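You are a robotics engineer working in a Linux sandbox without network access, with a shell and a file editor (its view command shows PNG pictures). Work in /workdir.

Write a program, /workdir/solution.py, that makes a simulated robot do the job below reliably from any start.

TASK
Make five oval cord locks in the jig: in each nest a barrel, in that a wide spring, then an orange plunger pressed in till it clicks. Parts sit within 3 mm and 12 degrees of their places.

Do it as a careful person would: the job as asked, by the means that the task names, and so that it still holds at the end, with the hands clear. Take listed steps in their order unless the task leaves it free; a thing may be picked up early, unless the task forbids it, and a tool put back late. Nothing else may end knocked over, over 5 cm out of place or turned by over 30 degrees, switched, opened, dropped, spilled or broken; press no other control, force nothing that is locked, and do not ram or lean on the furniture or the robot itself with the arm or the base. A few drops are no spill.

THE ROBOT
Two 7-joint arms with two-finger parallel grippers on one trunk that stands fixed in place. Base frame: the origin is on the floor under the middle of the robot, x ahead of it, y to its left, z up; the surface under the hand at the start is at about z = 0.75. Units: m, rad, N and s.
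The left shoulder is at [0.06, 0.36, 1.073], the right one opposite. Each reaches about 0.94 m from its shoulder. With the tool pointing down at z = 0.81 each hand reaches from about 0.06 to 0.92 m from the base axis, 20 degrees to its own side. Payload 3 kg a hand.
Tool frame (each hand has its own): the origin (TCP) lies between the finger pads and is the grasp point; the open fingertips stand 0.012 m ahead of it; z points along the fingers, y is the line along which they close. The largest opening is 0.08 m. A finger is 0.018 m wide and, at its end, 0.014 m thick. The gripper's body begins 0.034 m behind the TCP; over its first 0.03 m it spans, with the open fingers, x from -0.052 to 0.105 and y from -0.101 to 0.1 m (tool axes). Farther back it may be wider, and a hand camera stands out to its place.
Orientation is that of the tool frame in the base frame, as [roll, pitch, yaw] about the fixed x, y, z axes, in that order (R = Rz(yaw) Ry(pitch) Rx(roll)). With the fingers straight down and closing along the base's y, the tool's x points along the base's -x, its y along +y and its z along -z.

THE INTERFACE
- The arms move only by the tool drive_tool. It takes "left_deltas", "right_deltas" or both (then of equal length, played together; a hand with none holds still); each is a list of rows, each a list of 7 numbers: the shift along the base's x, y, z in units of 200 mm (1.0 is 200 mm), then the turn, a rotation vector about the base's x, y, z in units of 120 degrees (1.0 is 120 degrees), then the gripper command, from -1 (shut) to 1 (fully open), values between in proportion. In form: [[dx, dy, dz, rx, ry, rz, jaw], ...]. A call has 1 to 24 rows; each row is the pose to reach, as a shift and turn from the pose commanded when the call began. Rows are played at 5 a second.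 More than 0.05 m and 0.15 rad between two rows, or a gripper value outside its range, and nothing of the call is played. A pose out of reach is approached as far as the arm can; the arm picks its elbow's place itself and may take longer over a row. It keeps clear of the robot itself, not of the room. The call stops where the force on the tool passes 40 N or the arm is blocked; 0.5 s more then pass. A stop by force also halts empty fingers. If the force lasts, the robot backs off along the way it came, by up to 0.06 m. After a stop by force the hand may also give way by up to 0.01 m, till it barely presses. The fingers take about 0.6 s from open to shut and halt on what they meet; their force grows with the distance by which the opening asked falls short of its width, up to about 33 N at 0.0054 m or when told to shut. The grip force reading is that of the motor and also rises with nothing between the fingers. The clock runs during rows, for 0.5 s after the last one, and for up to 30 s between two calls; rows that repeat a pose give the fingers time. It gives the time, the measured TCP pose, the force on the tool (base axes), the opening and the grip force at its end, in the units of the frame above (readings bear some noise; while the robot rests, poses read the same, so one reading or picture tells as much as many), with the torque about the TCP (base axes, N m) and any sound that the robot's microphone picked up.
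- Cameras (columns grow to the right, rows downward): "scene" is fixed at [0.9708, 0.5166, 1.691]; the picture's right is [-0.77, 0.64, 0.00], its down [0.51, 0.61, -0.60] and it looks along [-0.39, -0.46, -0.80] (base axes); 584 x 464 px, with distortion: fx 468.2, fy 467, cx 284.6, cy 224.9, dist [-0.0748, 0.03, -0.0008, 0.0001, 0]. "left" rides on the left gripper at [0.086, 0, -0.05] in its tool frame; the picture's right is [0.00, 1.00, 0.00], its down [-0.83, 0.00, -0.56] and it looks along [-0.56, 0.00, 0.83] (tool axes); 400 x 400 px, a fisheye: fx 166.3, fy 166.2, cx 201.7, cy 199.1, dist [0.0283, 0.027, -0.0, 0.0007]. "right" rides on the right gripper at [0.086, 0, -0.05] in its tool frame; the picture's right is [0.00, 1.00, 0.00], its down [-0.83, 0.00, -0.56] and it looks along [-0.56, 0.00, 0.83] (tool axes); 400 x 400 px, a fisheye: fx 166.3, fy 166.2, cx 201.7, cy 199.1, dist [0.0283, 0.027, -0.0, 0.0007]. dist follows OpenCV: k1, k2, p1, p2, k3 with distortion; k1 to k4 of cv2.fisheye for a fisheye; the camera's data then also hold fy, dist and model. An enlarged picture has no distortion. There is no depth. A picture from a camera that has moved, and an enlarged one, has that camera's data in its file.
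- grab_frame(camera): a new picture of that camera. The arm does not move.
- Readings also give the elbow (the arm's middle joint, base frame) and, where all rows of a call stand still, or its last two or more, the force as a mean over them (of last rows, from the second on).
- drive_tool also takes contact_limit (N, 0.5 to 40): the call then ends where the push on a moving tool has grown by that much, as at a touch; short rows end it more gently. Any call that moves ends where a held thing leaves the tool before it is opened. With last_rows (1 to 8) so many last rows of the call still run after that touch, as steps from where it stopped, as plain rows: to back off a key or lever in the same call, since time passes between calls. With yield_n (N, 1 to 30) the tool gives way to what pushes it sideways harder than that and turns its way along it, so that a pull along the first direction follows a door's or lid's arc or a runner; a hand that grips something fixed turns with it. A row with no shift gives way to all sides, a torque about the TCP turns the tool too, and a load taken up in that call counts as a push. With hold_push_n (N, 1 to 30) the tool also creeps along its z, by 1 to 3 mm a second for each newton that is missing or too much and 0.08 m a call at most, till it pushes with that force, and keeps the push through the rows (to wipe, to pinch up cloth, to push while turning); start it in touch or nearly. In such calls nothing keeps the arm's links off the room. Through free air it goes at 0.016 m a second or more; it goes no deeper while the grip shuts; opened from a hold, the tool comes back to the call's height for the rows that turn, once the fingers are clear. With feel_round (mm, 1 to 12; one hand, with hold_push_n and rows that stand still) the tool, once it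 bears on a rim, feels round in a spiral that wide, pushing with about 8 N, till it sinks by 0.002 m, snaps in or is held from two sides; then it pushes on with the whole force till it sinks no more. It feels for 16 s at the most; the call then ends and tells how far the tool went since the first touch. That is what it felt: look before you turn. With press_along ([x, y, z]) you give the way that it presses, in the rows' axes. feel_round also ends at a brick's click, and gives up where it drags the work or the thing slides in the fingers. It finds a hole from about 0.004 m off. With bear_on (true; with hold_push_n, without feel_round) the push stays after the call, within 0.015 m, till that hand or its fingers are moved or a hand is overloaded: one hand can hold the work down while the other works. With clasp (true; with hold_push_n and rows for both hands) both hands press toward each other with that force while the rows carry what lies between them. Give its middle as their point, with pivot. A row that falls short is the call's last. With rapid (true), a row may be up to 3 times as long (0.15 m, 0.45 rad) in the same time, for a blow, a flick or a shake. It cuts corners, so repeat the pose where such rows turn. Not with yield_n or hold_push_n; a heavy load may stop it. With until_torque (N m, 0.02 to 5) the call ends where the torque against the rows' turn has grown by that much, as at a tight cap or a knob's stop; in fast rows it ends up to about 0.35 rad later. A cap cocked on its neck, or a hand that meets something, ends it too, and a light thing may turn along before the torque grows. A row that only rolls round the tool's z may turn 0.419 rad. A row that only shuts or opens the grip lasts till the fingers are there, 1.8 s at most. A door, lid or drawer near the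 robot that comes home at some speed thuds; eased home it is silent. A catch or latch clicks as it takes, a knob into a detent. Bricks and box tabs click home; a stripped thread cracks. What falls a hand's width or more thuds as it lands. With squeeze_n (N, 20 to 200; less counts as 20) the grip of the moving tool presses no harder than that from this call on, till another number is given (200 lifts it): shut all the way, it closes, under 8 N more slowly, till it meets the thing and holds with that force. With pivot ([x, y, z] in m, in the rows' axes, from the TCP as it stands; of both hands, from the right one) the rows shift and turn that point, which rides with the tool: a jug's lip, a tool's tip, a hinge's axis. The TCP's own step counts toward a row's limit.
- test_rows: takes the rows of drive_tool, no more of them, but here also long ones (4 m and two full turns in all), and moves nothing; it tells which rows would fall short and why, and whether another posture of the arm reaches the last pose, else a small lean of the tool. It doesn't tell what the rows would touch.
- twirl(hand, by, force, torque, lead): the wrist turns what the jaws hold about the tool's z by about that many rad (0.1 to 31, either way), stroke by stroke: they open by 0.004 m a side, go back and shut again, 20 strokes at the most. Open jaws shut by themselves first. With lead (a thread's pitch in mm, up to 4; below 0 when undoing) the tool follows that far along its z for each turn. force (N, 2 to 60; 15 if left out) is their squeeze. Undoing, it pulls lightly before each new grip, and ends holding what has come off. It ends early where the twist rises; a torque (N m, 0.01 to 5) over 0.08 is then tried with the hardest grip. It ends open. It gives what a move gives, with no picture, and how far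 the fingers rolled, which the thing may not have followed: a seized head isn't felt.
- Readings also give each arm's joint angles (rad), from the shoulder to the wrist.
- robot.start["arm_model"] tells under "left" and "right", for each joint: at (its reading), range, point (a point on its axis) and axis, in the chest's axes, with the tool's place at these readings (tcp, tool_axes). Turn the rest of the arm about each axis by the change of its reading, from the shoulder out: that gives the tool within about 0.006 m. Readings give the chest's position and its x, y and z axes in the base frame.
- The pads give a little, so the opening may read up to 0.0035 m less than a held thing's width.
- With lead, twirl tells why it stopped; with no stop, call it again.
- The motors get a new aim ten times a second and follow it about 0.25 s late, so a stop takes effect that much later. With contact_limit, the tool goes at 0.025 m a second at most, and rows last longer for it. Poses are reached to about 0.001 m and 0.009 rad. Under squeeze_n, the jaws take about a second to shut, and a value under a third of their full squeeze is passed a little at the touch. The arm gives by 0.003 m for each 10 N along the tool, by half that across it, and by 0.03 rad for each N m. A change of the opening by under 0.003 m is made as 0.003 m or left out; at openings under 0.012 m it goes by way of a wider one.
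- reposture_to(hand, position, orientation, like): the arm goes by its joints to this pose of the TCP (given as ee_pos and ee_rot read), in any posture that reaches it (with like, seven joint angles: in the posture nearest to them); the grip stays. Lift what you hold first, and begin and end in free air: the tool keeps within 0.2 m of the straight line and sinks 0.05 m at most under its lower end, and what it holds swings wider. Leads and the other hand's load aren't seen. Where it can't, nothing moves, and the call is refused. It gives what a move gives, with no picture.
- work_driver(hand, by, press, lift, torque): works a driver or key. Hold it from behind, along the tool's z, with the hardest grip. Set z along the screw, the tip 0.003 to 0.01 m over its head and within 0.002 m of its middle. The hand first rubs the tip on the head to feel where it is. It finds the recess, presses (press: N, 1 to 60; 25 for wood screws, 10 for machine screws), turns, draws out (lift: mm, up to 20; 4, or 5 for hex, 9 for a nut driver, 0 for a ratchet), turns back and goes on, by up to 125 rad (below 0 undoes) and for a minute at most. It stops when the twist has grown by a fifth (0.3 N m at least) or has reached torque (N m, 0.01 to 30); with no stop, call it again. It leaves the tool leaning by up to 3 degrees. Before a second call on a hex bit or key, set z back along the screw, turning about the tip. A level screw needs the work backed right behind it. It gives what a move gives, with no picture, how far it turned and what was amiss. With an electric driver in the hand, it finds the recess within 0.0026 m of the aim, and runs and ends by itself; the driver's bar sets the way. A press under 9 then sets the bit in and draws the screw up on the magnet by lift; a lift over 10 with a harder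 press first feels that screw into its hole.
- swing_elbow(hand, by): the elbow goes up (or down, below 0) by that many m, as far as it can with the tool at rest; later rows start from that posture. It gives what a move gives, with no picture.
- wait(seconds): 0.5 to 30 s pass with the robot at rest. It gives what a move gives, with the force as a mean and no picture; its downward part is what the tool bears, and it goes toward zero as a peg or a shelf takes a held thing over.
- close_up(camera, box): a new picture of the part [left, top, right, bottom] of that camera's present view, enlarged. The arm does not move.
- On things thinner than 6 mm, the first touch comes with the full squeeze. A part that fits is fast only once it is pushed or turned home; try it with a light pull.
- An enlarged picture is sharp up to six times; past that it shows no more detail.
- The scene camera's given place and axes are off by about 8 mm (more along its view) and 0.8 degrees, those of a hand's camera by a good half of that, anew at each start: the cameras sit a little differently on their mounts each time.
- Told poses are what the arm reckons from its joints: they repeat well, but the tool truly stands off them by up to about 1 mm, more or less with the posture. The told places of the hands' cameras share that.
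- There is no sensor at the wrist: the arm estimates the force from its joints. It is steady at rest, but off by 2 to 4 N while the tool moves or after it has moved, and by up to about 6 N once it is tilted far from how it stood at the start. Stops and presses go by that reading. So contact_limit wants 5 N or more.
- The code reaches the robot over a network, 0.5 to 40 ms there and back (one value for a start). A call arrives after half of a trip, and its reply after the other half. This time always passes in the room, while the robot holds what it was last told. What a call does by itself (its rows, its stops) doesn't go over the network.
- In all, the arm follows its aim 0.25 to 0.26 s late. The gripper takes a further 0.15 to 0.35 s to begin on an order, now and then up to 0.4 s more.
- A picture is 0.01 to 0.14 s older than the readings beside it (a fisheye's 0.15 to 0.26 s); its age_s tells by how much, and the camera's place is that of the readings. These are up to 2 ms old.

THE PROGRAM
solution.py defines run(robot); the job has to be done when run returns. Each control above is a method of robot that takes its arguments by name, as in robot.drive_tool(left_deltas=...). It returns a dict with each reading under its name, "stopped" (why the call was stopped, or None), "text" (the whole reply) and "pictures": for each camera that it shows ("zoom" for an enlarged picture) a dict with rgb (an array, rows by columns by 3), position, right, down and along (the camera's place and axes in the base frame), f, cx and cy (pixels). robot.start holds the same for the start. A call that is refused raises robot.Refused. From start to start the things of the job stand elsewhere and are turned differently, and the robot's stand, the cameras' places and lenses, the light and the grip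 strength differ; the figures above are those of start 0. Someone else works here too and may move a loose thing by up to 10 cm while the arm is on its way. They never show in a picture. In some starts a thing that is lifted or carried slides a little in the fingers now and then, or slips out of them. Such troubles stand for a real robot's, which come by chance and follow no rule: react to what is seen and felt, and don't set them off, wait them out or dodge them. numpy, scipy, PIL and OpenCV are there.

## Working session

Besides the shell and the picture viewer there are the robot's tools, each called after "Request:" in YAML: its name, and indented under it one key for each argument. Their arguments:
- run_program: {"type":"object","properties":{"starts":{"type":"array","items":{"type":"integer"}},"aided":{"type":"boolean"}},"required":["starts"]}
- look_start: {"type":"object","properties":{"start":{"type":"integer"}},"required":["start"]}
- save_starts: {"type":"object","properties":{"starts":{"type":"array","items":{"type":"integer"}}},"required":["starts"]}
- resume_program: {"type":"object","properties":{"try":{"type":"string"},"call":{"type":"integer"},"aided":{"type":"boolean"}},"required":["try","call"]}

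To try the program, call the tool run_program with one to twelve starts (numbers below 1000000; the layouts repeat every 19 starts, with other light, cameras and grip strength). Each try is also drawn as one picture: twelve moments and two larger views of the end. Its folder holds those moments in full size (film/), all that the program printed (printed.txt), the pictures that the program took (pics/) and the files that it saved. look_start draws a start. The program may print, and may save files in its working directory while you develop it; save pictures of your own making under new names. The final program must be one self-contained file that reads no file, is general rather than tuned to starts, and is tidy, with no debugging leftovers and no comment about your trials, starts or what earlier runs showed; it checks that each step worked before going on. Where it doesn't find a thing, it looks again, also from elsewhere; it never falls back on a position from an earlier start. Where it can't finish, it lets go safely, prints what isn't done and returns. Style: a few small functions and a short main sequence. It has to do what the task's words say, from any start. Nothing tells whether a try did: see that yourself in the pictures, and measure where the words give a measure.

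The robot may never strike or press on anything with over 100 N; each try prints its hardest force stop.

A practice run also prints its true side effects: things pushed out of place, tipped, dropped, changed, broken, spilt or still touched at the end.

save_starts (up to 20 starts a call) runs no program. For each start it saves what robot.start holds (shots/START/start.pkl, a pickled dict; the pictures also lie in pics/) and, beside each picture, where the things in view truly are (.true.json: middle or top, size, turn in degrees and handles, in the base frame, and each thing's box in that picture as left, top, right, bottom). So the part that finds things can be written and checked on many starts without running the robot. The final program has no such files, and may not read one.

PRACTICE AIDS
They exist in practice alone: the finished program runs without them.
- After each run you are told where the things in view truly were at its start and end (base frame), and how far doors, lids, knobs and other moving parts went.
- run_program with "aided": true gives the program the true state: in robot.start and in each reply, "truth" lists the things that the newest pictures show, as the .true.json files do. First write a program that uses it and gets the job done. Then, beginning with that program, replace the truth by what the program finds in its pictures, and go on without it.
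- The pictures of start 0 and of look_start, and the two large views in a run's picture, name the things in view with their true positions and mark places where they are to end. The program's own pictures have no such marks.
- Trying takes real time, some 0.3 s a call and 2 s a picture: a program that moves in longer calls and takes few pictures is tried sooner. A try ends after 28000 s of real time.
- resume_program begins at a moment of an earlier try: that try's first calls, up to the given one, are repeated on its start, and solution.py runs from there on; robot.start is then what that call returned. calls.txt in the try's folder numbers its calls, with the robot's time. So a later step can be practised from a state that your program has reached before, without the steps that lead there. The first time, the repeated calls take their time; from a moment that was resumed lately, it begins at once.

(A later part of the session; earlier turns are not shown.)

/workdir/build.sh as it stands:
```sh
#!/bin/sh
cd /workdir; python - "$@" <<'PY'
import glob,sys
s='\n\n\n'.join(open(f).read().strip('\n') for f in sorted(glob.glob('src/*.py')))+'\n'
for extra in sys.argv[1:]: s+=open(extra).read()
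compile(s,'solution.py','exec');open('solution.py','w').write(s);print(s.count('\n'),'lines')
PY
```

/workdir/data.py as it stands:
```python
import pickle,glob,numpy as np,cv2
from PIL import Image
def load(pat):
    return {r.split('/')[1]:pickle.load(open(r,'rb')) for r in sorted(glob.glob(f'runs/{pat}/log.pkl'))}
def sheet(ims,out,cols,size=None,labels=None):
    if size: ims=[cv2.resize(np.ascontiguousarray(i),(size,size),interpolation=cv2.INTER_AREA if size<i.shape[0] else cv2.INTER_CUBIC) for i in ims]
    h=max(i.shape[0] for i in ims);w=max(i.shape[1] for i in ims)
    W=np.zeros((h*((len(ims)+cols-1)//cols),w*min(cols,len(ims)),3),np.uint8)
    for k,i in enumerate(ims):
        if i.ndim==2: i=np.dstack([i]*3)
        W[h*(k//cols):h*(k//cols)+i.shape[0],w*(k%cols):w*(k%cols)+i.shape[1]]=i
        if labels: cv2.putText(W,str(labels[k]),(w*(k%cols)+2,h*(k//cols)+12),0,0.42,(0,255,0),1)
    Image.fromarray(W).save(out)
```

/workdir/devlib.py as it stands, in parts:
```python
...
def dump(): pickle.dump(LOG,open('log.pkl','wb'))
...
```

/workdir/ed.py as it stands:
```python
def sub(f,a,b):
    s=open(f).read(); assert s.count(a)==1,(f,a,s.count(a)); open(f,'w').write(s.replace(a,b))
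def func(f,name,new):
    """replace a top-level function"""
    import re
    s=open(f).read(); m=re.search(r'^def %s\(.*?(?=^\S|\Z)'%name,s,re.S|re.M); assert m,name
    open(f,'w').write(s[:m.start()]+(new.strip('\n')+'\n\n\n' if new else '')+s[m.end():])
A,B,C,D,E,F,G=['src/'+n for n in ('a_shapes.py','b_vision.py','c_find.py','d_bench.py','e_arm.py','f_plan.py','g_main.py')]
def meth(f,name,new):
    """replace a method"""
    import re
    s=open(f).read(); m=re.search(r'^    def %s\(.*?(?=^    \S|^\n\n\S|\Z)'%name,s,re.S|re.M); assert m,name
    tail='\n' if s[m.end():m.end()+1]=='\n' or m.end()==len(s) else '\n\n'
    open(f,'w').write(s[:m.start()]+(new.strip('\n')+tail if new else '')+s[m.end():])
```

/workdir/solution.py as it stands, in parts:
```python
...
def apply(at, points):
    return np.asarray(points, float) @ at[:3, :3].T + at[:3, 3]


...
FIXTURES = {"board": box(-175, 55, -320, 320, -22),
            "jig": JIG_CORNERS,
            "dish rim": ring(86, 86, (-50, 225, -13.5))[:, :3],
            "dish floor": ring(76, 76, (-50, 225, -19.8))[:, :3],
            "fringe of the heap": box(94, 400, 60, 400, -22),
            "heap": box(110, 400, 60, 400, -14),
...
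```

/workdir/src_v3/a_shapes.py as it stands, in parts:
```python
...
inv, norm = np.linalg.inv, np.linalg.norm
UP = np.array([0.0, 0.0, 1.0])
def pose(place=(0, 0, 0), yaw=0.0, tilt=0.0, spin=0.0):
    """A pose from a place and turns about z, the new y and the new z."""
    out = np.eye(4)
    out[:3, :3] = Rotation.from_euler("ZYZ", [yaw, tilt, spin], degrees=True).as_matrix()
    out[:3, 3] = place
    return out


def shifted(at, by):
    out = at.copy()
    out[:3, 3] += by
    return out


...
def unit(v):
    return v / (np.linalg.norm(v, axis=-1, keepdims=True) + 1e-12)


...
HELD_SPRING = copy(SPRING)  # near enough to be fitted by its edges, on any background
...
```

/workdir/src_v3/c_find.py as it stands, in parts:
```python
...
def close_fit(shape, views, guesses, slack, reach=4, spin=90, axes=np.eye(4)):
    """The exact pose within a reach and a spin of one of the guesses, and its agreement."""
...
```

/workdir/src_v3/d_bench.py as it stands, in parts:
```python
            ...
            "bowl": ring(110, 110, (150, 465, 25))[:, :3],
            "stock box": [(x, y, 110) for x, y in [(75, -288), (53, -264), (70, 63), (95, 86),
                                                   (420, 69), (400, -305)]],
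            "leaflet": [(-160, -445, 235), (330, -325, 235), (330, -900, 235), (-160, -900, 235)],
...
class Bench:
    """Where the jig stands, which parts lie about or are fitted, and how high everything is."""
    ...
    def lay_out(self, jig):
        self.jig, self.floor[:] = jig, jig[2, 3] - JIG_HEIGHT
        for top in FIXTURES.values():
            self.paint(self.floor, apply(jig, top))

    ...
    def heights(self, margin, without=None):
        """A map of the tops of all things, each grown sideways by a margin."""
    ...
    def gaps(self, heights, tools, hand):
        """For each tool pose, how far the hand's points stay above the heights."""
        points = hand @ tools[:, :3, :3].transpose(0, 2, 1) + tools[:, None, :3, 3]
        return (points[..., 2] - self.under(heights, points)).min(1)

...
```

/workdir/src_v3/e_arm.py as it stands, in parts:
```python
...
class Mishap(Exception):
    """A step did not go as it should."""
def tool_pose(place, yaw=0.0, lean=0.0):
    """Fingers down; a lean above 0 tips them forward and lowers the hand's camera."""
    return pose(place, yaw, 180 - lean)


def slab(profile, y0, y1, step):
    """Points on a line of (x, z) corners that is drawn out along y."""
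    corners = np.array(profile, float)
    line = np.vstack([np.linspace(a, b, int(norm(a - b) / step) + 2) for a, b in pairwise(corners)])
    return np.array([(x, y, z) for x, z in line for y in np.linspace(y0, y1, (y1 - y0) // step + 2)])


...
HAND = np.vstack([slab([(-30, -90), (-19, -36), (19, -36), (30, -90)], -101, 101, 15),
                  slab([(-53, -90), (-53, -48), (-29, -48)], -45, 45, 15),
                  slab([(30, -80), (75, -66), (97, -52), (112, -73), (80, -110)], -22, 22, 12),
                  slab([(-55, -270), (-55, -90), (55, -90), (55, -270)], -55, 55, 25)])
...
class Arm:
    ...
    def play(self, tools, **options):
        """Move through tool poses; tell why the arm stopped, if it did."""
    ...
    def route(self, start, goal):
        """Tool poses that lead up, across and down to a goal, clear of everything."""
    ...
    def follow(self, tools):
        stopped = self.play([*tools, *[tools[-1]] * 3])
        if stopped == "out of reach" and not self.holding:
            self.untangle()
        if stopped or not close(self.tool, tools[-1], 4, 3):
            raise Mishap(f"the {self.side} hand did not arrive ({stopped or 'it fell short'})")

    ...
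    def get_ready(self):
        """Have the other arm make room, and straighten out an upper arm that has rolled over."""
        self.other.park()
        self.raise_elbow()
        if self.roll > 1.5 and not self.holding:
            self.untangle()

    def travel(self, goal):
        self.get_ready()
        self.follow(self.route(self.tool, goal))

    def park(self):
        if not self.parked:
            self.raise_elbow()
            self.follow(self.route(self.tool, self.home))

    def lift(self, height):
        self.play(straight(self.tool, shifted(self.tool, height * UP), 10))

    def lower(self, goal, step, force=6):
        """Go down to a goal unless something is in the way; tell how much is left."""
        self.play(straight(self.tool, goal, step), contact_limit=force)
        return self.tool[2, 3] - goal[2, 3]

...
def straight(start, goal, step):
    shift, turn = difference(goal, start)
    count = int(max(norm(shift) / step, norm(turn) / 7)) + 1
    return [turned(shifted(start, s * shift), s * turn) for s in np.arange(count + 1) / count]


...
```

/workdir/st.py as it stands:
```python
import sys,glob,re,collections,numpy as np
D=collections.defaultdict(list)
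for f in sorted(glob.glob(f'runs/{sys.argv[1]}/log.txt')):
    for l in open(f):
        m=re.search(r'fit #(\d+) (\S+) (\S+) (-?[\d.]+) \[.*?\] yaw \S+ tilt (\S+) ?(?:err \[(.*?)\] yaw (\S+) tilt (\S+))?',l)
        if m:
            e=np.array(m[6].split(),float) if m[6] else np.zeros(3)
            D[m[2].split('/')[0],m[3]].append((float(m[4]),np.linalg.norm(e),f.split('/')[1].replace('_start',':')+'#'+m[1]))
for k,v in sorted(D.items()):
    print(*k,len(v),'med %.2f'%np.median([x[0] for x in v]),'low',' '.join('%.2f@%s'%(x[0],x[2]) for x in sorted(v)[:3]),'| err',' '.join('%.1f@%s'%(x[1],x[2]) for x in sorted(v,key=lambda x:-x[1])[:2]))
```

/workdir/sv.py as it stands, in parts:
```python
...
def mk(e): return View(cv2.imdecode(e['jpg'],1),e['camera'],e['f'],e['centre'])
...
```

```bash
cd /workdir && cat > x3.py <<'E'

np.set_printoptions(precision=1, suppress=True, linewidth=200)
def run(robot):
    bench = Bench()
    arms = right, left = Arm(robot, "right", bench), Arm(robot, "left", bench)
    right.other, left.other = left, right
    bench.lay_out(pose((635,80,780.7)))
    F=open('log.txt','w');right.opening=30
    def margin(t):
        return next((m for m in range(0,30) if bench.gaps(bench.heights(m),t[None],HAND)[0]<0),30)
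    for yaw,lean,p in ((27,20,(648.1,-194,818)),(45,20,(655,-215,818)),(-3,20,(655,-120,818)),(-3,0,(635,-120,832)),(87,0,(585,-120,842)),(-3,-15,(570,-120,800))):
        fw=np.array([np.cos(np.radians(yaw%90 if yaw in(27,45) else 0)),np.sin(np.radians(yaw if yaw in(27,45) else 0)),0])
        t=tool_pose(p,yaw,lean)
        while margin(t)<16: t=shifted(t,-fw)
        while margin(t)>16: t=shifted(t,fw)
        for k in range(7):
            g=shifted(t,2.5*k*fw)
            right.travel(shifted(g,16*UP)) if k==0 else right.follow(straight(right.tool,shifted(g,16*UP),5))
            left_=right.lower(g,2,6);r=right.reading
            print(yaw,lean,g[:3,3],'model margin',margin(g),'left %.1f'%left_,r['right_contact_force'],(r['stopped'] or '')[:70],file=F,flush=True)
            right.lift(16);right.play(straight(right.tool,shifted(g,16*UP),5))
            if left_>2: break
E
./build.sh x3.py
```

```text
1230 lines
```

Request:
run_program:
  starts: [54]
  aided: true

```text
start 54: the program crashed; ended at 84 s after 34 calls; force stops 0; side effects: none; picture: runs/021_start54/film.png
truly, at the start (base frame, m): oval barrel middle [0.475, 0.18, 0.773], turned 101.0 degrees; wide spring middle [0.552, 0.305, 0.768], turned 160.0 degrees; oval barrel middle [0.425, -0.152, 0.76], turned 89.0 degrees; wide spring middle [0.582, 0.108, 0.766], turned -145.0 degrees; oval barrel middle [0.491, 0.267, 0.773], turned -68.0 degrees; wide spring middle [0.547, 0.419, 0.757], turned -85.0 degrees; oval barrel middle [0.425, -0.076, 0.76], turned 97.0 degrees; wide spring middle [0.448, 0.313, 0.756], turned -92.0 degrees; oval barrel middle [0.526, 0.13, 0.773], turned -162.0 degrees; wide spring middle [0.521, 0.086, 0.766], turned 60.0 degrees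; oval plunger middle [0.593, -0.091, 0.766], turned -7.0 degrees; oval plunger middle [0.655, -0.19, 0.766], turned -138.0 degrees; oval plunger middle [0.56, 0.066, 0.766], turned -133.0 degrees; oval plunger middle [0.66, -0.141, 0.766], turned -10.0 degrees; oval plunger middle [0.519, -0.181, 0.766], turned -108.0 degrees; cord lock leaflet middle [0.715, -0.39, 0.883], turned -165.0 degrees
truly, at the end (base frame, m): oval barrel middle [0.475, 0.18, 0.773], turned 101.0 degrees; wide spring middle [0.552, 0.305, 0.768], turned 160.0 degrees; oval barrel middle [0.425, -0.152, 0.76], turned 89.0 degrees; oval barrel middle [0.491, 0.267, 0.773], turned -68.0 degrees; wide spring middle [0.547, 0.419, 0.757], turned -85.0 degrees; oval barrel middle [0.425, -0.076, 0.76], turned 97.0 degrees; wide spring middle [0.448, 0.313, 0.756], turned -92.0 degrees; oval barrel middle [0.526, 0.13, 0.773], turned -162.0 degrees; oval plunger middle [0.593, -0.091, 0.766], turned -7.0 degrees; oval plunger middle [0.655, -0.19, 0.766], turned -138.0 degrees; oval plunger middle [0.56, 0.066, 0.766], turned -133.0 degrees; oval plunger middle [0.66, -0.141, 0.766], turned -10.0 degrees; oval plunger middle [0.519, -0.181, 0.766], turned -108.0 degrees; cord lock leaflet middle [0.715, -0.39, 0.883], turned -165.0 degrees
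Traceback (most recent call last):
  File "solution.py", line 1226, in run
    right.travel(shifted(g,16*UP)) if k==0 else right.follow(straight(right.tool,shifted(g,16*UP),5))
    ~~~~~~~~~~~~^^^^^^^^^^^^^^^^^^
  File "solution.py", line 692, in travel
    self.follow(self.route(self.tool, goal))
    ~~~~~~~~~~~^^^^^^^^^^^^^^^^^^^^^^^^^^^^^
  File "solution.py", line 663, in follow
    raise Mishap(f"the {self.side} hand did not arrive ({stopped or 'it fell short'})")
<run_path>.Mishap: the right hand did not arrive (out of reach)
```

```bash
cd /workdir && ./build.sh; cut -c1-130 runs/021_start54/log.txt
```

```text
1208 lines
27 20 [ 408.4 -316.1  818. ] model margin 16 left -0.1 [2.4, 0.4, 0.7] 
27 20 [ 410.6 -315.   818. ] model margin 14 left -0.8 [0.8, 1.2, -0.2] 
27 20 [ 412.9 -313.9  818. ] model margin 11 left 0.2 [1.5, -0.3, -0.5] 
27 20 [ 415.1 -312.7  818. ] model margin 9 left -0.4 [1.1, 2.0, -0.3] 
27 20 [ 417.3 -311.6  818. ] model margin 7 left 0.5 [-0.7, 1.9, -0.2] 
27 20 [ 419.6 -310.4  818. ] model margin 5 left -0.2 [-0.2, 1.7, 0.8] 
27 20 [ 421.8 -309.3  818. ] model margin 2 left 0.7 [2.0, 1.6, -0.1] 
```

```bash
cd /workdir && cat > x3.py <<'E'

np.set_printoptions(precision=1, suppress=True, linewidth=200)
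def _poses():
    poly=np.float32(np.array(FIXTURES['stock box'])[:,:2]+[635,80])
    def margin(t):
        P=apply(t,HAND);return min(-cv2.pointPolygonTest(poly,(float(p[0]),float(p[1])),True) for p in P[P[:,2]<890.7])
    for yaw,lean,p in ((27,20,(648.1,-194,815)),(-3,20,(655,-120,815)),(-3,0,(635,-120,830)),(87,0,(585,-120,842)),(-3,-15,(570,-120,800))):
        fw=pose(yaw=27 if yaw==27 else 0)[:3,0]
        t=tool_pose(p,yaw,lean)
        for _ in range(3): t=shifted(t,(margin(t)-14)*fw)
        yield yaw,lean,[(g:=shifted(t,2*k*fw),margin(g)) for k in range(7)]
def run(robot):
    bench = Bench()
    arms = right, left = Arm(robot, "right", bench), Arm(robot, "left", bench)
    right.other, left.other = left, right
    bench.lay_out(pose((635,80,780.7)))
    F=open('log.txt','w');right.opening=30
    for yaw,lean,gs in _poses():
        right.travel(shifted(gs[0][0],50*UP))
        for g,m in gs:
            right.play([*straight(right.tool,shifted(g,20*UP),5),shifted(g,20*UP)])
            left_=right.lower(g,2,6);r=right.reading
            print(yaw,lean,g[:3,3],'margin %.1f'%m,'left %.1f'%left_,r['right_contact_force'],(r['stopped'] or '')[:70],file=F,flush=True)
            right.lift(20)
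            if left_>2: break
E
./build.sh x3.py; python -c "
exec(open('solution.py').read())
for y,l,g in _poses(): print(y,l,g[0][0][:3,3],round(g[0][1]),g[-1][0][:3,3],round(g[-1][1]))"
```

```text
1233 lines
27 20 [ 641.8 -197.2  815. ] 14 [ 652.5 -191.7  815. ] 3
-3 20 [ 643.9 -120.   815. ] 14 [ 655.9 -120.   815. ] 2
-3 0 [ 624.2 -120.   830. ] 14 [ 636.2 -120.   830. ] 2
87 0 [ 576.2 -120.   842. ] 14 [ 588.2 -120.   842. ] 2
-3 -15 [ 600.8 -120.   800. ] 14 [ 612.8 -120.   800. ] 2
```

Request:
run_program:
  starts: [54]
  aided: true

```text
start 54: the program ran to its end; ended at 192 s after 102 calls; force stops 0; side effects: none; picture: runs/022_start54/film.png
truly, at the start (base frame, m): oval barrel middle [0.475, 0.18, 0.773], turned 101.0 degrees; wide spring middle [0.552, 0.305, 0.768], turned 160.0 degrees; oval barrel middle [0.425, -0.152, 0.76], turned 89.0 degrees; wide spring middle [0.582, 0.108, 0.766], turned -145.0 degrees; oval barrel middle [0.491, 0.267, 0.773], turned -68.0 degrees; wide spring middle [0.547, 0.419, 0.757], turned -85.0 degrees; oval barrel middle [0.425, -0.076, 0.76], turned 97.0 degrees; wide spring middle [0.448, 0.313, 0.756], turned -92.0 degrees; oval barrel middle [0.526, 0.13, 0.773], turned -162.0 degrees; wide spring middle [0.521, 0.086, 0.766], turned 60.0 degrees; oval plunger middle [0.593, -0.091, 0.766], turned -7.0 degrees; oval plunger middle [0.655, -0.19, 0.766], turned -138.0 degrees; oval plunger middle [0.56, 0.066, 0.766], turned -133.0 degrees; oval plunger middle [0.66, -0.141, 0.766], turned -10.0 degrees; oval plunger middle [0.519, -0.181, 0.766], turned -108.0 degrees; cord lock leaflet middle [0.715, -0.39, 0.883], turned -165.0 degrees
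truly, at the end (base frame, m): oval barrel middle [0.475, 0.18, 0.773], turned 101.0 degrees; oval barrel middle [0.425, -0.152, 0.76], turned 89.0 degrees; wide spring middle [0.582, 0.108, 0.766], turned -145.0 degrees; oval barrel middle [0.491, 0.267, 0.773], turned -68.0 degrees; oval barrel middle [0.425, -0.076, 0.76], turned 97.0 degrees; wide spring middle [0.448, 0.313, 0.756], turned -92.0 degrees; oval barrel middle [0.526, 0.13, 0.773], turned -162.0 degrees; wide spring middle [0.521, 0.086, 0.766], turned 60.0 degrees; oval plunger middle [0.554, -0.076, 0.766], turned -11.0 degrees; oval plunger middle [0.655, -0.19, 0.766], turned -138.0 degrees; oval plunger middle [0.56, 0.066, 0.766], turned -133.0 degrees; oval plunger middle [0.66, -0.141, 0.766], turned -10.0 degrees; oval plunger middle [0.519, -0.181, 0.766], turned -108.0 degrees; nest jig middle [0.635, 0.08, 0.77], turned -90.0 degrees; cord lock board middle [0.575, 0.08, 0.759], turned -90.0 degrees; frosted stock box middle [0.867, -0.028, 0.82], turned -93.0 degrees
```

```bash
cd /workdir && ./build.sh; cut -c1-130 runs/022_start54/log.txt
```

```text
1208 lines
27 20 [ 641.8 -197.2  815. ] margin 14.0 left -0.2 [1.5, 2.4, 1.1] 
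27 20 [ 643.6 -196.3  815. ] margin 12.0 left -0.3 [0.2, -0.1, 0.4] 
27 20 [ 645.4 -195.4  815. ] margin 10.1 left 0.2 [-0.8, 1.0, -0.1] 
27 20 [ 647.2 -194.5  815. ] margin 8.2 left -0.3 [0.8, 1.0, 0.0] 
27 20 [ 649.  -193.6  815. ] margin 6.4 left 15.3 [0.7, 0.7, 1.9] stopped in row 7 (right hand): the force on the tool changed by 
-3 20 [ 643.9 -120.   815. ] margin 14.0 left -0.1 [1.4, 2.0, 0.1] 
-3 20 [ 645.9 -120.   815. ] margin 12.0 left -0.1 [1.4, 0.0, 0.3] 
-3 20 [ 647.9 -120.   815. ] margin 10.0 left 0.8 [1.4, 2.1, 0.7] 
-3 20 [ 649.9 -120.   815. ] margin 8.0 left 0.1 [1.9, 1.6, 0.2] 
-3 20 [ 651.9 -120.   815. ] margin 6.0 left -0.3 [1.1, 0.2, 0.2] 
-3 20 [ 653.9 -120.   815. ] margin 4.0 left 15.0 [-4.5, -0.2, 6.0] stopped in row 7 (right hand): the force on the tool changed b
-3 0 [ 624.2 -120.   830. ] margin 14.0 left 0.5 [1.4, 0.2, 0.6] 
-3 0 [ 626.2 -120.   830. ] margin 12.0 left 0.8 [0.9, 0.2, -0.3] 
-3 0 [ 628.2 -120.   830. ] margin 10.0 left -0.3 [0.6, 0.6, 0.6] 
-3 0 [ 630.2 -120.   830. ] margin 8.0 left 0.6 [0.4, 2.5, 0.4] 
-3 0 [ 632.2 -120.   830. ] margin 6.0 left -0.5 [1.1, 0.9, 1.0] 
-3 0 [ 634.2 -120.   830. ] margin 4.0 left 0.3 [0.8, 0.3, 1.6] 
-3 0 [ 636.2 -120.   830. ] margin 2.0 left 14.7 [1.2, 0.3, 0.6] stopped in row 7 (right hand): the force on the tool changed by a
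87 0 [ 576.2 -120.   842. ] margin 14.0 left 0.5 [0.8, 1.8, 0.2] 
87 0 [ 578.2 -120.   842. ] margin 12.0 left -0.5 [0.9, 1.0, 1.6] 
87 0 [ 580.2 -120.   842. ] margin 10.0 left -0.3 [0.0, 0.9, -1.2] 
87 0 [ 582.2 -120.   842. ] margin 8.0 left 0.2 [1.7, 0.9, -0.2] 
87 0 [ 584.2 -120.   842. ] margin 6.0 left 0.4 [1.0, 3.2, 0.7] 
87 0 [ 586.2 -120.   842. ] margin 4.0 left -0.7 [-0.9, 1.5, 0.8] 
87 0 [ 588.2 -120.   842. ] margin 2.0 left 5.1 [-1.1, 1.4, -0.6] stopped in row 12 (right hand): the force on the tool changed by
-3 -15 [ 600.8 -120.   800. ] margin 14.0 left 0.3 [0.0, 0.0, -0.3] 
-3 -15 [ 602.8 -120.   800. ] margin 12.0 left 0.5 [1.4, -0.3, 1.0] 
-3 -15 [ 604.8 -120.   800. ] margin 10.0 left -0.5 [0.4, -0.8, -0.5] 
-3 -15 [ 606.8 -120.   800. ] margin 8.0 left 0.3 [0.7, 1.1, 0.2] 
-3 -15 [ 608.8 -120.   800. ] margin 6.0 left 0.5 [1.9, 0.3, -0.2] 
-3 -15 [ 610.8 -120.   800. ] margin 4.0 left -0.3 [0.4, 0.5, -0.6] 
-3 -15 [ 612.8 -120.   800. ] margin 2.0 left 0.0 [0.2, 0.3, 0.7] 
```

```bash
cd /workdir && python - <<'E'
from ed import *
sub(D,'''[(x, y, 110) for x, y in [(75, -288), (53, -264), (70, 63), (95, 86),
                                                   (420, 69), (400, -305)]],''','''[(x, y, 110) for x, y in [(51, -287), (70, 87), (420, 69), (400, -305)]],''')
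sub(E,'slab([(-53, -90), (-53, -48), (-29, -48)], -45, 45, 15)','slab([(-55, -90), (-55, -46), (-29, -46)], -45, 45, 9)')
meth(E,'travel','''    def travel(self, goal):
        """Go to a goal; where the hand has to go down close beside something, it feels its way."""
        self.get_ready()
        narrow = max(0, 5 - self.bench.gaps(self.bench.heights(15), goal[None], HAND)[0])
        self.follow(self.route(self.tool, shifted(goal, narrow * UP)))
        if narrow and self.lower(goal, 5, 8) > 3:
            raise Mishap(f"the {self.side} hand met something")
''')
E
cat p5.py; (python p5.py "range(0,19,2)" 0 > /tmp/a.txt &  python p5.py "range(1,19,2)" 0 > /tmp/b.txt; wait); cat /tmp/a.txt /tmp/b.txt | wc -l; grep -hi none /tmp/a.txt /tmp/b.txt | cut -c1-200 | head
```

```text
from sv import *
import time
LAY=pickle.load(open('layouts.pkl','rb'))
J={0:(685,30),1:(685,-20),2:(785,-70),3:(735,-70),4:(685,-20),5:(685,-70),6:(735,-20),7:(685,-20),9:(685,-20),10:(685,-70),12:(785,-70),13:(785,-20),14:(735,30),15:(785,-70),16:(635,80),17:(735,30),18:(685,-20)}
for k in (8,11):
    c=[t['centre'] for t in LAY[k] if t['name']=='oval barrel' and t['foot_top_z'][0]>.76]
    J[k]=(35+50*round((c[0][0]*1e3-35)/50),30+50*round((c[0][1]*1e3-225-30)/50)) if c else (735,-20)
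J[8]=(635,-120);J[11]=(735,-120)
class R:
    start=pickle.load(open('shots/2/start.pkl','rb'))
def tl(t): return 'yaw %4.0f lean %3.0f'%((bearing(t[:3,1])+90)%360-180,np.degrees(np.arcsin(-t[2,0].clip(-1,1))))
Arm.can_visit=lambda s,g:True
S={'oval barrel':BARREL,'wide spring':SPRING,'oval plunger':PLUNGER}
def world(k,flip):
    b=Bench();b.lay_out(pose((*J[k],780.7)))
    arms=[Arm(R,'right',b),Arm(R,'left',b)]
    b.loose=[Part(S[t['name']],pose(np.array(t['centre'])*1e3,t['yaw']-90+flip,t['tilt'])) for t in LAY[k] if t['name'] in S]
    return b,arms
if __name__=='__main__':
  for k in eval(sys.argv[1]):
    b,arms=world(k,int(sys.argv[2]))
    for sh in LAYERS:
        for p in sorted([p for p in b.loose if p.shape is sh],key=lambda p:p.place[1]):
            s='%d %s (%.0f,%.0f,%.0f) tilt %.0f dir %.0f:'%(k,sh.name,*(p.place-b.jig[:3,3]),tilt_of(p.at),bearing(p.at[:3,2]));t=time.time();odd=False;p0=p.at
            for leg,limit in enumerate((5.5,7,np.inf)):
                m=plan(arms,p,nest_goals(b,sh),limit) or plan(arms,p,set_down_goals(b,p))
                if m is None: s+=' NONE';break
                s+=' | %s %s -> %s'%(m.arm.side[0],tl(m.tool),tl(m.goal@inv(p.at)@m.tool))
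                e=abs(m.tool[:3,1]@p.at[:3,2]);h=(inv(m.tool)@p.at)[:3,3]
                if .1<e<.98 or abs(tilt_of(p.at)-135)<30 or tilt_of(p.at)>170: odd=True;s+=' skew %.0f held %s'%(np.degrees(np.arcsin(e)),h.round())
                n=b.nest_at(m.goal[:3,3])
                if n is not None: break
                s+=' t%.0f'%tilt_of(m.goal);p.at=shifted(resting(sh,90*(60<tilt_of(m.goal)<120),bearing(m.goal[:3,2]) if 60<tilt_of(m.goal)<120 else bearing(m.goal[:3,1])-90),m.goal[:3,3]*[1,1,0]+758.7*UP)
            else: s+=' LOOP'
            n=b.waiting_for(sh)[0] if m is None or n is None else n
            b.loose.remove(p);b.nests[n].append(Part(sh,b.jig@pose((0,n,4.8+SEAT[sh]))))
            if leg>1 or m is None or odd and (abs(tilt_of(p0)-135)<30 or tilt_of(p0)>170 or 'skew 15' not in s) or time.time()-t>6 or len(sys.argv)>3: print(s,'%.0fs'%(time.time()-t),flush=True)
        for n in b.waiting_for(sh): b.nests[n].append(Part(sh,b.jig@pose((0,n,4.8+SEAT[sh]))))
18
10 plunger (-185,36,-22) tilt 84 dir -90: NONE 2s
```

```bash
cd /workdir && cat /tmp/a.txt /tmp/b.txt | cut -c1-175; python p5.py "[16]" 180 all | grep plunger | cut -c1-175; python p5.py "[10]" 180 all | grep 'plunger (-185'| cut -c1-175
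```

```text
0 plunger (-187,-292,-22) tilt 84 dir -106: | r yaw  179 lean   0 -> yaw  105 lean  -0 skew 74 held [ 2. -0.  9.] t85 | r yaw  180 lean -35 -> yaw    0 lean  50 3s
0 plunger (7,-223,-15) tilt 85 dir -33: | r yaw   -3 lean  20 -> yaw -150 lean  20 skew 30 held [7. 1. 7.] t85 | r yaw  180 lean -35 -> yaw    0 lean  50 3s
4 spring (69,201,-25) tilt 90 dir 163: | l yaw  -17 lean   5 -> yaw   -0 lean   5 t90 | r yaw  180 lean -40 -> yaw    0 lean  40 t10 | l yaw   15 lean   5 -> yaw  -15 lean   5
8 plunger (-193,-198,-22) tilt 84 dir -44: | r yaw -179 lean   0 -> yaw   45 lean   1 skew 45 held [-5. -1.  9.] t85 | r yaw  180 lean -50 -> yaw    0 lean  35 3s
8 plunger (-86,-102,-15) tilt 85 dir -66: | r yaw  144 lean  -5 -> yaw   30 lean  -5 skew 30 held [-7. -1.  9.] t85 | r yaw  180 lean -50 -> yaw    0 lean  35 3s
8 plunger (-80,-58,-15) tilt 85 dir -61: | r yaw  149 lean   0 -> yaw   30 lean   0 skew 30 held [-6. -1.  9.] t85 | r yaw  180 lean -50 -> yaw    0 lean  35 3s
10 spring (82,272,-25) tilt 90 dir 3: | l yaw -177 lean -15 -> yaw   -0 lean -15 t90 | l yaw    0 lean -40 -> yaw    0 lean  40 t170 | r yaw   75 lean   5 -> yaw   15 lean   5
10 plunger (-185,36,-22) tilt 84 dir -90: NONE 2s
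10 plunger (-191,58,-23) tilt 85 dir 50: | r yaw    5 lean -25 -> yaw  135 lean -25 skew 45 held [ 1. -1. 10.] t85 | r yaw  180 lean -35 -> yaw    0 lean  50 3s
14 plunger (-187,-31,-24) tilt 85 dir 104: | l yaw   -1 lean   0 -> yaw   75 lean   0 skew 74 held [-2. -0.  9.] t85 | r yaw  180 lean -35 -> yaw    0 lean  50 3s
16 plunger (20,-270,-15) tilt 85 dir 132: | r yaw   27 lean  35 -> yaw   75 lean  35 skew 74 held [ 1. -0. 12.] t85 | r yaw  180 lean -35 -> yaw    0 lean  50 3s
16 plunger (-42,-171,-15) tilt 85 dir -97: | l yaw   53 lean   5 -> yaw  -30 lean   5 skew 30 held [-9.  1.  9.] t85 | r yaw  180 lean -35 -> yaw    0 lean  50 2s
3 plunger (-182,-169,-18) tilt 114 dir -153: | r yaw   12 lean  25 -> yaw  -13 lean  -3 skew 14 held [-9.  1.  9.] t85 | r yaw  180 lean -35 -> yaw    0 lean  50 2s
7 plunger (-183,-304,-19) tilt 114 dir 165: | r yaw  -15 lean  10 -> yaw    0 lean -19 skew 0 held [-13.   0.   6.] t85 | r yaw  180 lean -35 -> yaw    0 lean  50 3s
7 plunger (-73,-45,-15) tilt 85 dir -109: | l yaw   41 lean   0 -> yaw  -30 lean   0 skew 30 held [-10.   1.  10.] t85 | r yaw  180 lean -35 -> yaw    0 lean  50 3s
9 plunger (-188,-302,-22) tilt 84 dir 54: | r yaw   -6 lean   0 -> yaw  120 lean  -0 skew 59 held [-3. -0.  9.] t85 | r yaw  180 lean -50 -> yaw    0 lean  35 3s
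9 plunger (-190,-150,-23) tilt 85 dir -48: | r yaw  177 lean  15 -> yaw   45 lean  15 skew 45 held [-2. -1.  8.] t85 | r yaw  180 lean -35 -> yaw    0 lean  50 2s
15 plunger (-189,-85,-17) tilt 180 dir -164: | l yaw   16 lean  40 -> yaw    0 lean -30 skew 0 held [ 5.  0. 12.] t110 | r yaw  180 lean -35 -> yaw    0 lean  50 3s
16 plunger (20,-270,-15) tilt 85 dir -48: | r yaw -153 lean -50 -> yaw  105 lean -50 skew 74 held [-3. -0. 11.] t85 | r yaw -150 lean -35 -> yaw    0 lean  50 3s
16 plunger (-116,-261,-15) tilt 85 dir -18: | r yaw  -18 lean -30 -> yaw    0 lean  55 1s
16 plunger (25,-221,-15) tilt 85 dir 80: | r yaw  -10 lean  35 -> yaw   90 lean  35 t85 | r yaw  180 lean -35 -> yaw    0 lean  50 2s
16 plunger (-42,-171,-15) tilt 85 dir 83: | r yaw   -7 lean   0 -> yaw   90 lean   0 t85 | r yaw  180 lean -35 -> yaw    0 lean  50 2s
16 plunger (-75,-14,-15) tilt 85 dir -43: | r yaw  152 lean  -5 -> yaw   15 lean  -5 skew 15 held [-8. -1.  8.] t85 | r yaw  180 lean -35 -> yaw    0 lean  50 2s
10 plunger (-185,36,-22) tilt 84 dir 90: NONE 2s
```

```bash
cd /workdir && grep -A7 '#121 ' runs/020_start41/log.txt | grep -v test: | cut -c1-170; for f in runs/020*/log.txt; do awk -v f=$f '/ fit #/{p=$0} /lower left/ && $4>3 && $4<16 {print substr(f,15,2),$4,p}' $f; done | cut -c1-170; python sv.py 020_start41 "[120,121,122]" 3 400
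```

```text
 854.4   fit #121 inspect PLUNGER 0.47 [ 552.3 -240.6  762.9] yaw -62 tilt 101 err [-0.7 -1.6  0.9] yaw -0 tilt -14
 854.4 PLAN plunger (552,-241) tilt 101 cpu 0.5 None
 854.4 PLAN plunger (552,-241) tilt 101 cpu 0.7 right yaw 15 lean 10 -> [605.2   9.3 767.9] yaw -90 tilt 85 yaw -15 lean -7 held [-12.7   1.    7.8]
 859.3   fit #122 pick/carry PLUNGER 0.42 [ 550.6 -241.   762.9] yaw -67 tilt 101 err [-2.4 -2.   0.9] yaw -5 tilt -14
 862.2   lower left 0.0
 864.1   grip 0.0 -> 19.3 [ 0.3  0.5 -0.   2.5  0.3  0.  -0.3]
 876.6    STOP stopped in row 12 (right hand): the force on the tool changed by as much as was asked; the commanded pose now  [[-0.7, 1.9, 0.1]]
 876.6   lower left 1.9
46 6.9  496.6   fit #73 see_held/insert HELD_SPRING 0.56 [ 636.4 -166.6  810.8] yaw -116 tilt 1 err [-1.6 -0.6  0.8] yaw 0 tilt 0
46 6.8  502.2   fit #74 see_held/insert HELD_SPRING 0.55 [ 636.2 -167.1  810.4] yaw 149 tilt 1 err [-1.8 -1.1  1.4] yaw 0 tilt -1
46 6.0  507.9   fit #75 see_held/insert HELD_SPRING 0.57 [ 634.6 -166.5  810.2] yaw 150 tilt 1 err [-2.4 -0.5  1.2] yaw 0 tilt -2
46 6.9  513.7   fit #76 see_held/insert HELD_SPRING 0.58 [ 636.  -165.3  811.2] yaw 150 tilt 1 err [-2.  -0.3  1.2] yaw 0 tilt -4
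46 6.6  519.3   fit #77 see_held/insert HELD_SPRING 0.55 [ 636.5 -166.5  810.9] yaw -115 tilt 2 err [-1.5 -0.5  1.9] yaw 0 tilt -2
46 7.7  525.3   fit #78 see_held/insert HELD_SPRING 0.58 [ 637.6 -166.4  811.3] yaw -118 tilt 10 err [-1.4 -0.4  1.3] yaw 0 tilt 3
54 13.9 1520.2   fit #204 pick/carry PLUNGER 0.82 [ 661.5 -140.8  766.7] yaw -11 tilt 85 err [1.5 0.2 0.7] yaw -1 tilt -0
```

View /workdir/pics/a.png

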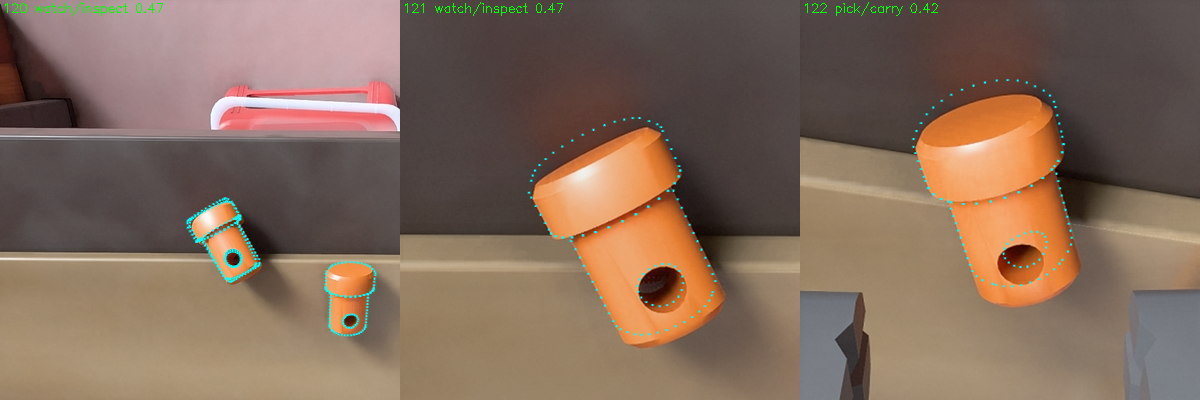

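```bash
cd /workdir && awk '$1>465 && $1<545' runs/020_start46/log.txt | grep -v 'test:\|#7[3-8]\|STOP\|lower' | cut -c1-170; awk '$1>1512 && $1<1565' runs/020_start54/log.txt | grep -v 'test:' | sed 's/the force on the tool changed by as much as was asked; the commanded pose now//' | cut -c1-170; python sv.py 020_start46 "[71,72,73,77]" 4 380
```

```text
 471.0   fit #69 inspect SPRING 0.74 [ 563.8 -122.3  768. ] yaw 18 tilt 1 err [-0.2 -0.3  2. ] yaw 0 tilt 1
 471.0 PLAN spring (564,-122) tilt 1 cpu 1.2 right yaw 139 lean 5 -> [ 636.4 -165.9  801.6] yaw 122 tilt 0 yaw 17 lean 6 held [-4.  0. 13.]
 480.6   fit #70 pick/carry SPRING 0.70 [ 564.8 -122.8  768. ] yaw 5 tilt 0 err [ 0.8 -0.8  2. ] yaw 0 tilt 0
 485.7   grip 0.0 -> 10.9 [-0.2  0.7  0.6  2.1 -0.5  0.6 -1.7]
 494.2   fit #71 insert/carry SUNK[BARREL] 0.80 [ 636.3 -165.8  785.7] yaw 92 tilt 0 err [0.3 0.2 0.7] yaw 1 tilt 0
 494.2   fit #72 see_held/insert HELD_SPRING 0.59 [ 636.3 -165.6  832.7] yaw -84 tilt 1 err [-0.7 -0.6  1.7] yaw 0 tilt 0
 530.9   fit #79 see_held/insert HELD_SPRING 0.62 [ 633.9 -166.4  810.7] yaw -145 tilt 2 err [-1.1 -0.4  1.7] yaw 0 tilt -2
 537.5   grip 16.9 -> 16.9 [ 0.1  0.6  0.2  1.9 -0.2  0.7  0.2]
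 542.7   fit #80 see_fitted SUNK[BARREL] 0.64 [ 635.1 -166.9  784.8] yaw 92 tilt 0 err [ 1.1  0.1 -0.2] yaw 2 tilt 0
 542.7   fit #80 see_fitted SPRING 0.40 [ 635.  -166.   781.2] yaw -30 tilt 0 err [-0.   0.   0.2] yaw 0 tilt 0
1513.1 PLAN plunger (661,-141) tilt 85 cpu 0.8 left yaw -9 lean 35 -> [484.9   0.1 767.6] yaw -91 tilt 85 yaw -90 lean 35 held [5.5 0.1 8.7]
1520.2   fit #204 pick/carry PLUNGER 0.82 [ 661.5 -140.8  766.7] yaw -11 tilt 85 err [1.5 0.2 0.7] yaw -1 tilt -0
1523.2   lower left -0.4
1525.1   grip 0.0 -> 27.4 [ 0.7  1.  -0.1  1.4 -1.   0.3  1.4]
1536.6    STOP stopped in row 5 (left hand):  li [[1.0, 2.7, -2.1]]
1536.6   lower left 13.9
1538.5   grip 33.4 -> 33.3 [-0.6  1.2  0.9  2.2 -1.3  0.1 -0.4]
1543.0     left hand out of reach, approached as far as the arm can: row 1
1551.3     left hand out of reach, approached as far as the arm can: row 1
1554.0   fit #206 inspect PLUNGER 0.83 [485.6   2.3 766.4] yaw -90 tilt 85 err [0.6 0.3 0.4] yaw 0 tilt 0
1559.5 PLAN plunger (486,2) tilt 85 cpu 0.7 right yaw 179 lean -30 -> [635.9 173.2 806. ] yaw 91 tilt 0 yaw -9 lean 55 held [ 4.4 -0.  13.1]
```

View /workdir/pics/a.png

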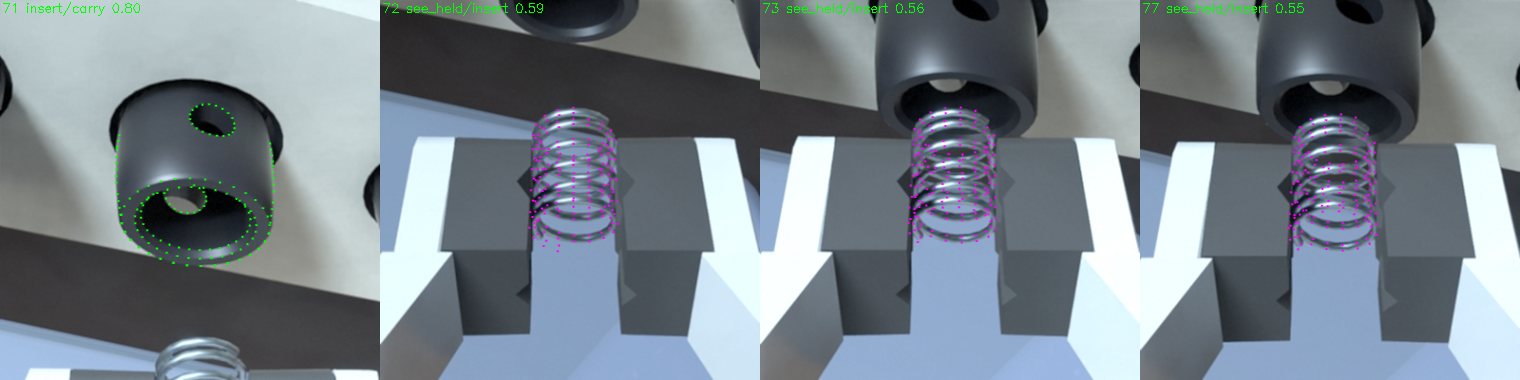

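```bash
cd /workdir && for f in runs/01[246]*/log.txt runs/020*/log.txt; do awk -v f=$f '/ fit #/{s=$5;t=$4} /lower left/ && t~/see_held.insert/ {print s, ($4>(s=="HELD_SPRING"?2.5:5)?"rim":"in"); t=""}' $f; done | sort | uniq -c | tr '\n' ' '; cat > p17.py <<'E'
from sv import *
R={}
for f in sorted(glob.glob('runs/01[46]*/log.pkl')+glob.glob('runs/020*/log.pkl'))[int(sys.argv[1])::2]:
    L=pickle.load(open(f,'rb'))
    for i,e in enumerate(L):
        if e['tag'].startswith('insert') and i+2<len(L) and L[i+2]['fits'] and L[i+2]['fits'][-1][0]=='HELD_SPRING':
            def err(e,n,p):
                T=[np.array(t['centre'])*1e3 for t in e['truth'] if t['name']==n];return min((p-t for t in T),key=norm) if T else np.full(3,99.)
            eb=err(e,'oval barrel',e['fits'][-1][1][:3,3]);h=L[i+2];at=h['fits'][-1][1];v=mk(h)
            if norm(eb)>5 or norm(err(h,'wide spring',at[:3,3]))>6: continue
            ray=unit(at[:3,3]-v.eye)
            R.setdefault('as run',[]).append(np.r_[err(h,'wide spring',at[:3,3])-eb,0])
            for sl in (.1,.5,1,9):
                a,s=close_fit(HELD_SPRING,[v],[at],(9,9,sl,9,9,20),2,20,v.camera)
                R.setdefault(sl,[]).append(np.r_[err(h,'wide spring',a[:3,3])-eb,(a[:3,3]-at[:3,3])@ray])
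pickle.dump(R,open(f'/tmp/r{sys.argv[1]}.pkl','wb'))
E
python p17.py 0 & python p17.py 1; wait; python - <<'E'
import pickle,numpy as np
np.set_printoptions(precision=2,suppress=True)
a,b=[pickle.load(open(f'/tmp/r{k}.pkl','rb')) for k in (0,1)]
print()
for k in a:
    A=np.array(a[k]+b[k]);print(k,len(A),'mean',A.mean(0),'std',A.std(0),'x range',A[:,0].min().round(1),A[:,0].max().round(1))
E
```

```text
    127 BARREL in     125 HELD_SPRING in       8 HELD_SPRING rim     120 PLUNGER in       9 PLUNGER rim 
as run 100 mean [-0.03 -0.06 -0.37  0.  ] std [0.8  0.47 0.53 0.  ] x range -2.8 1.6
0.1 100 mean [ 0.   -0.07 -0.35  0.01] std [0.78 0.47 0.53 0.11] x range -2.8 1.7
0.5 100 mean [ 0.03 -0.06 -0.39  0.06] std [0.79 0.48 0.52 0.16] x range -2.7 1.7
1 100 mean [ 0.14 -0.05 -0.49  0.21] std [0.74 0.48 0.51 0.41] x range -2.3 1.8
9 100 mean [ 0.7  -0.07 -0.86  0.91] std [0.99 0.58 0.72 1.21] x range -1.7 2.9
```

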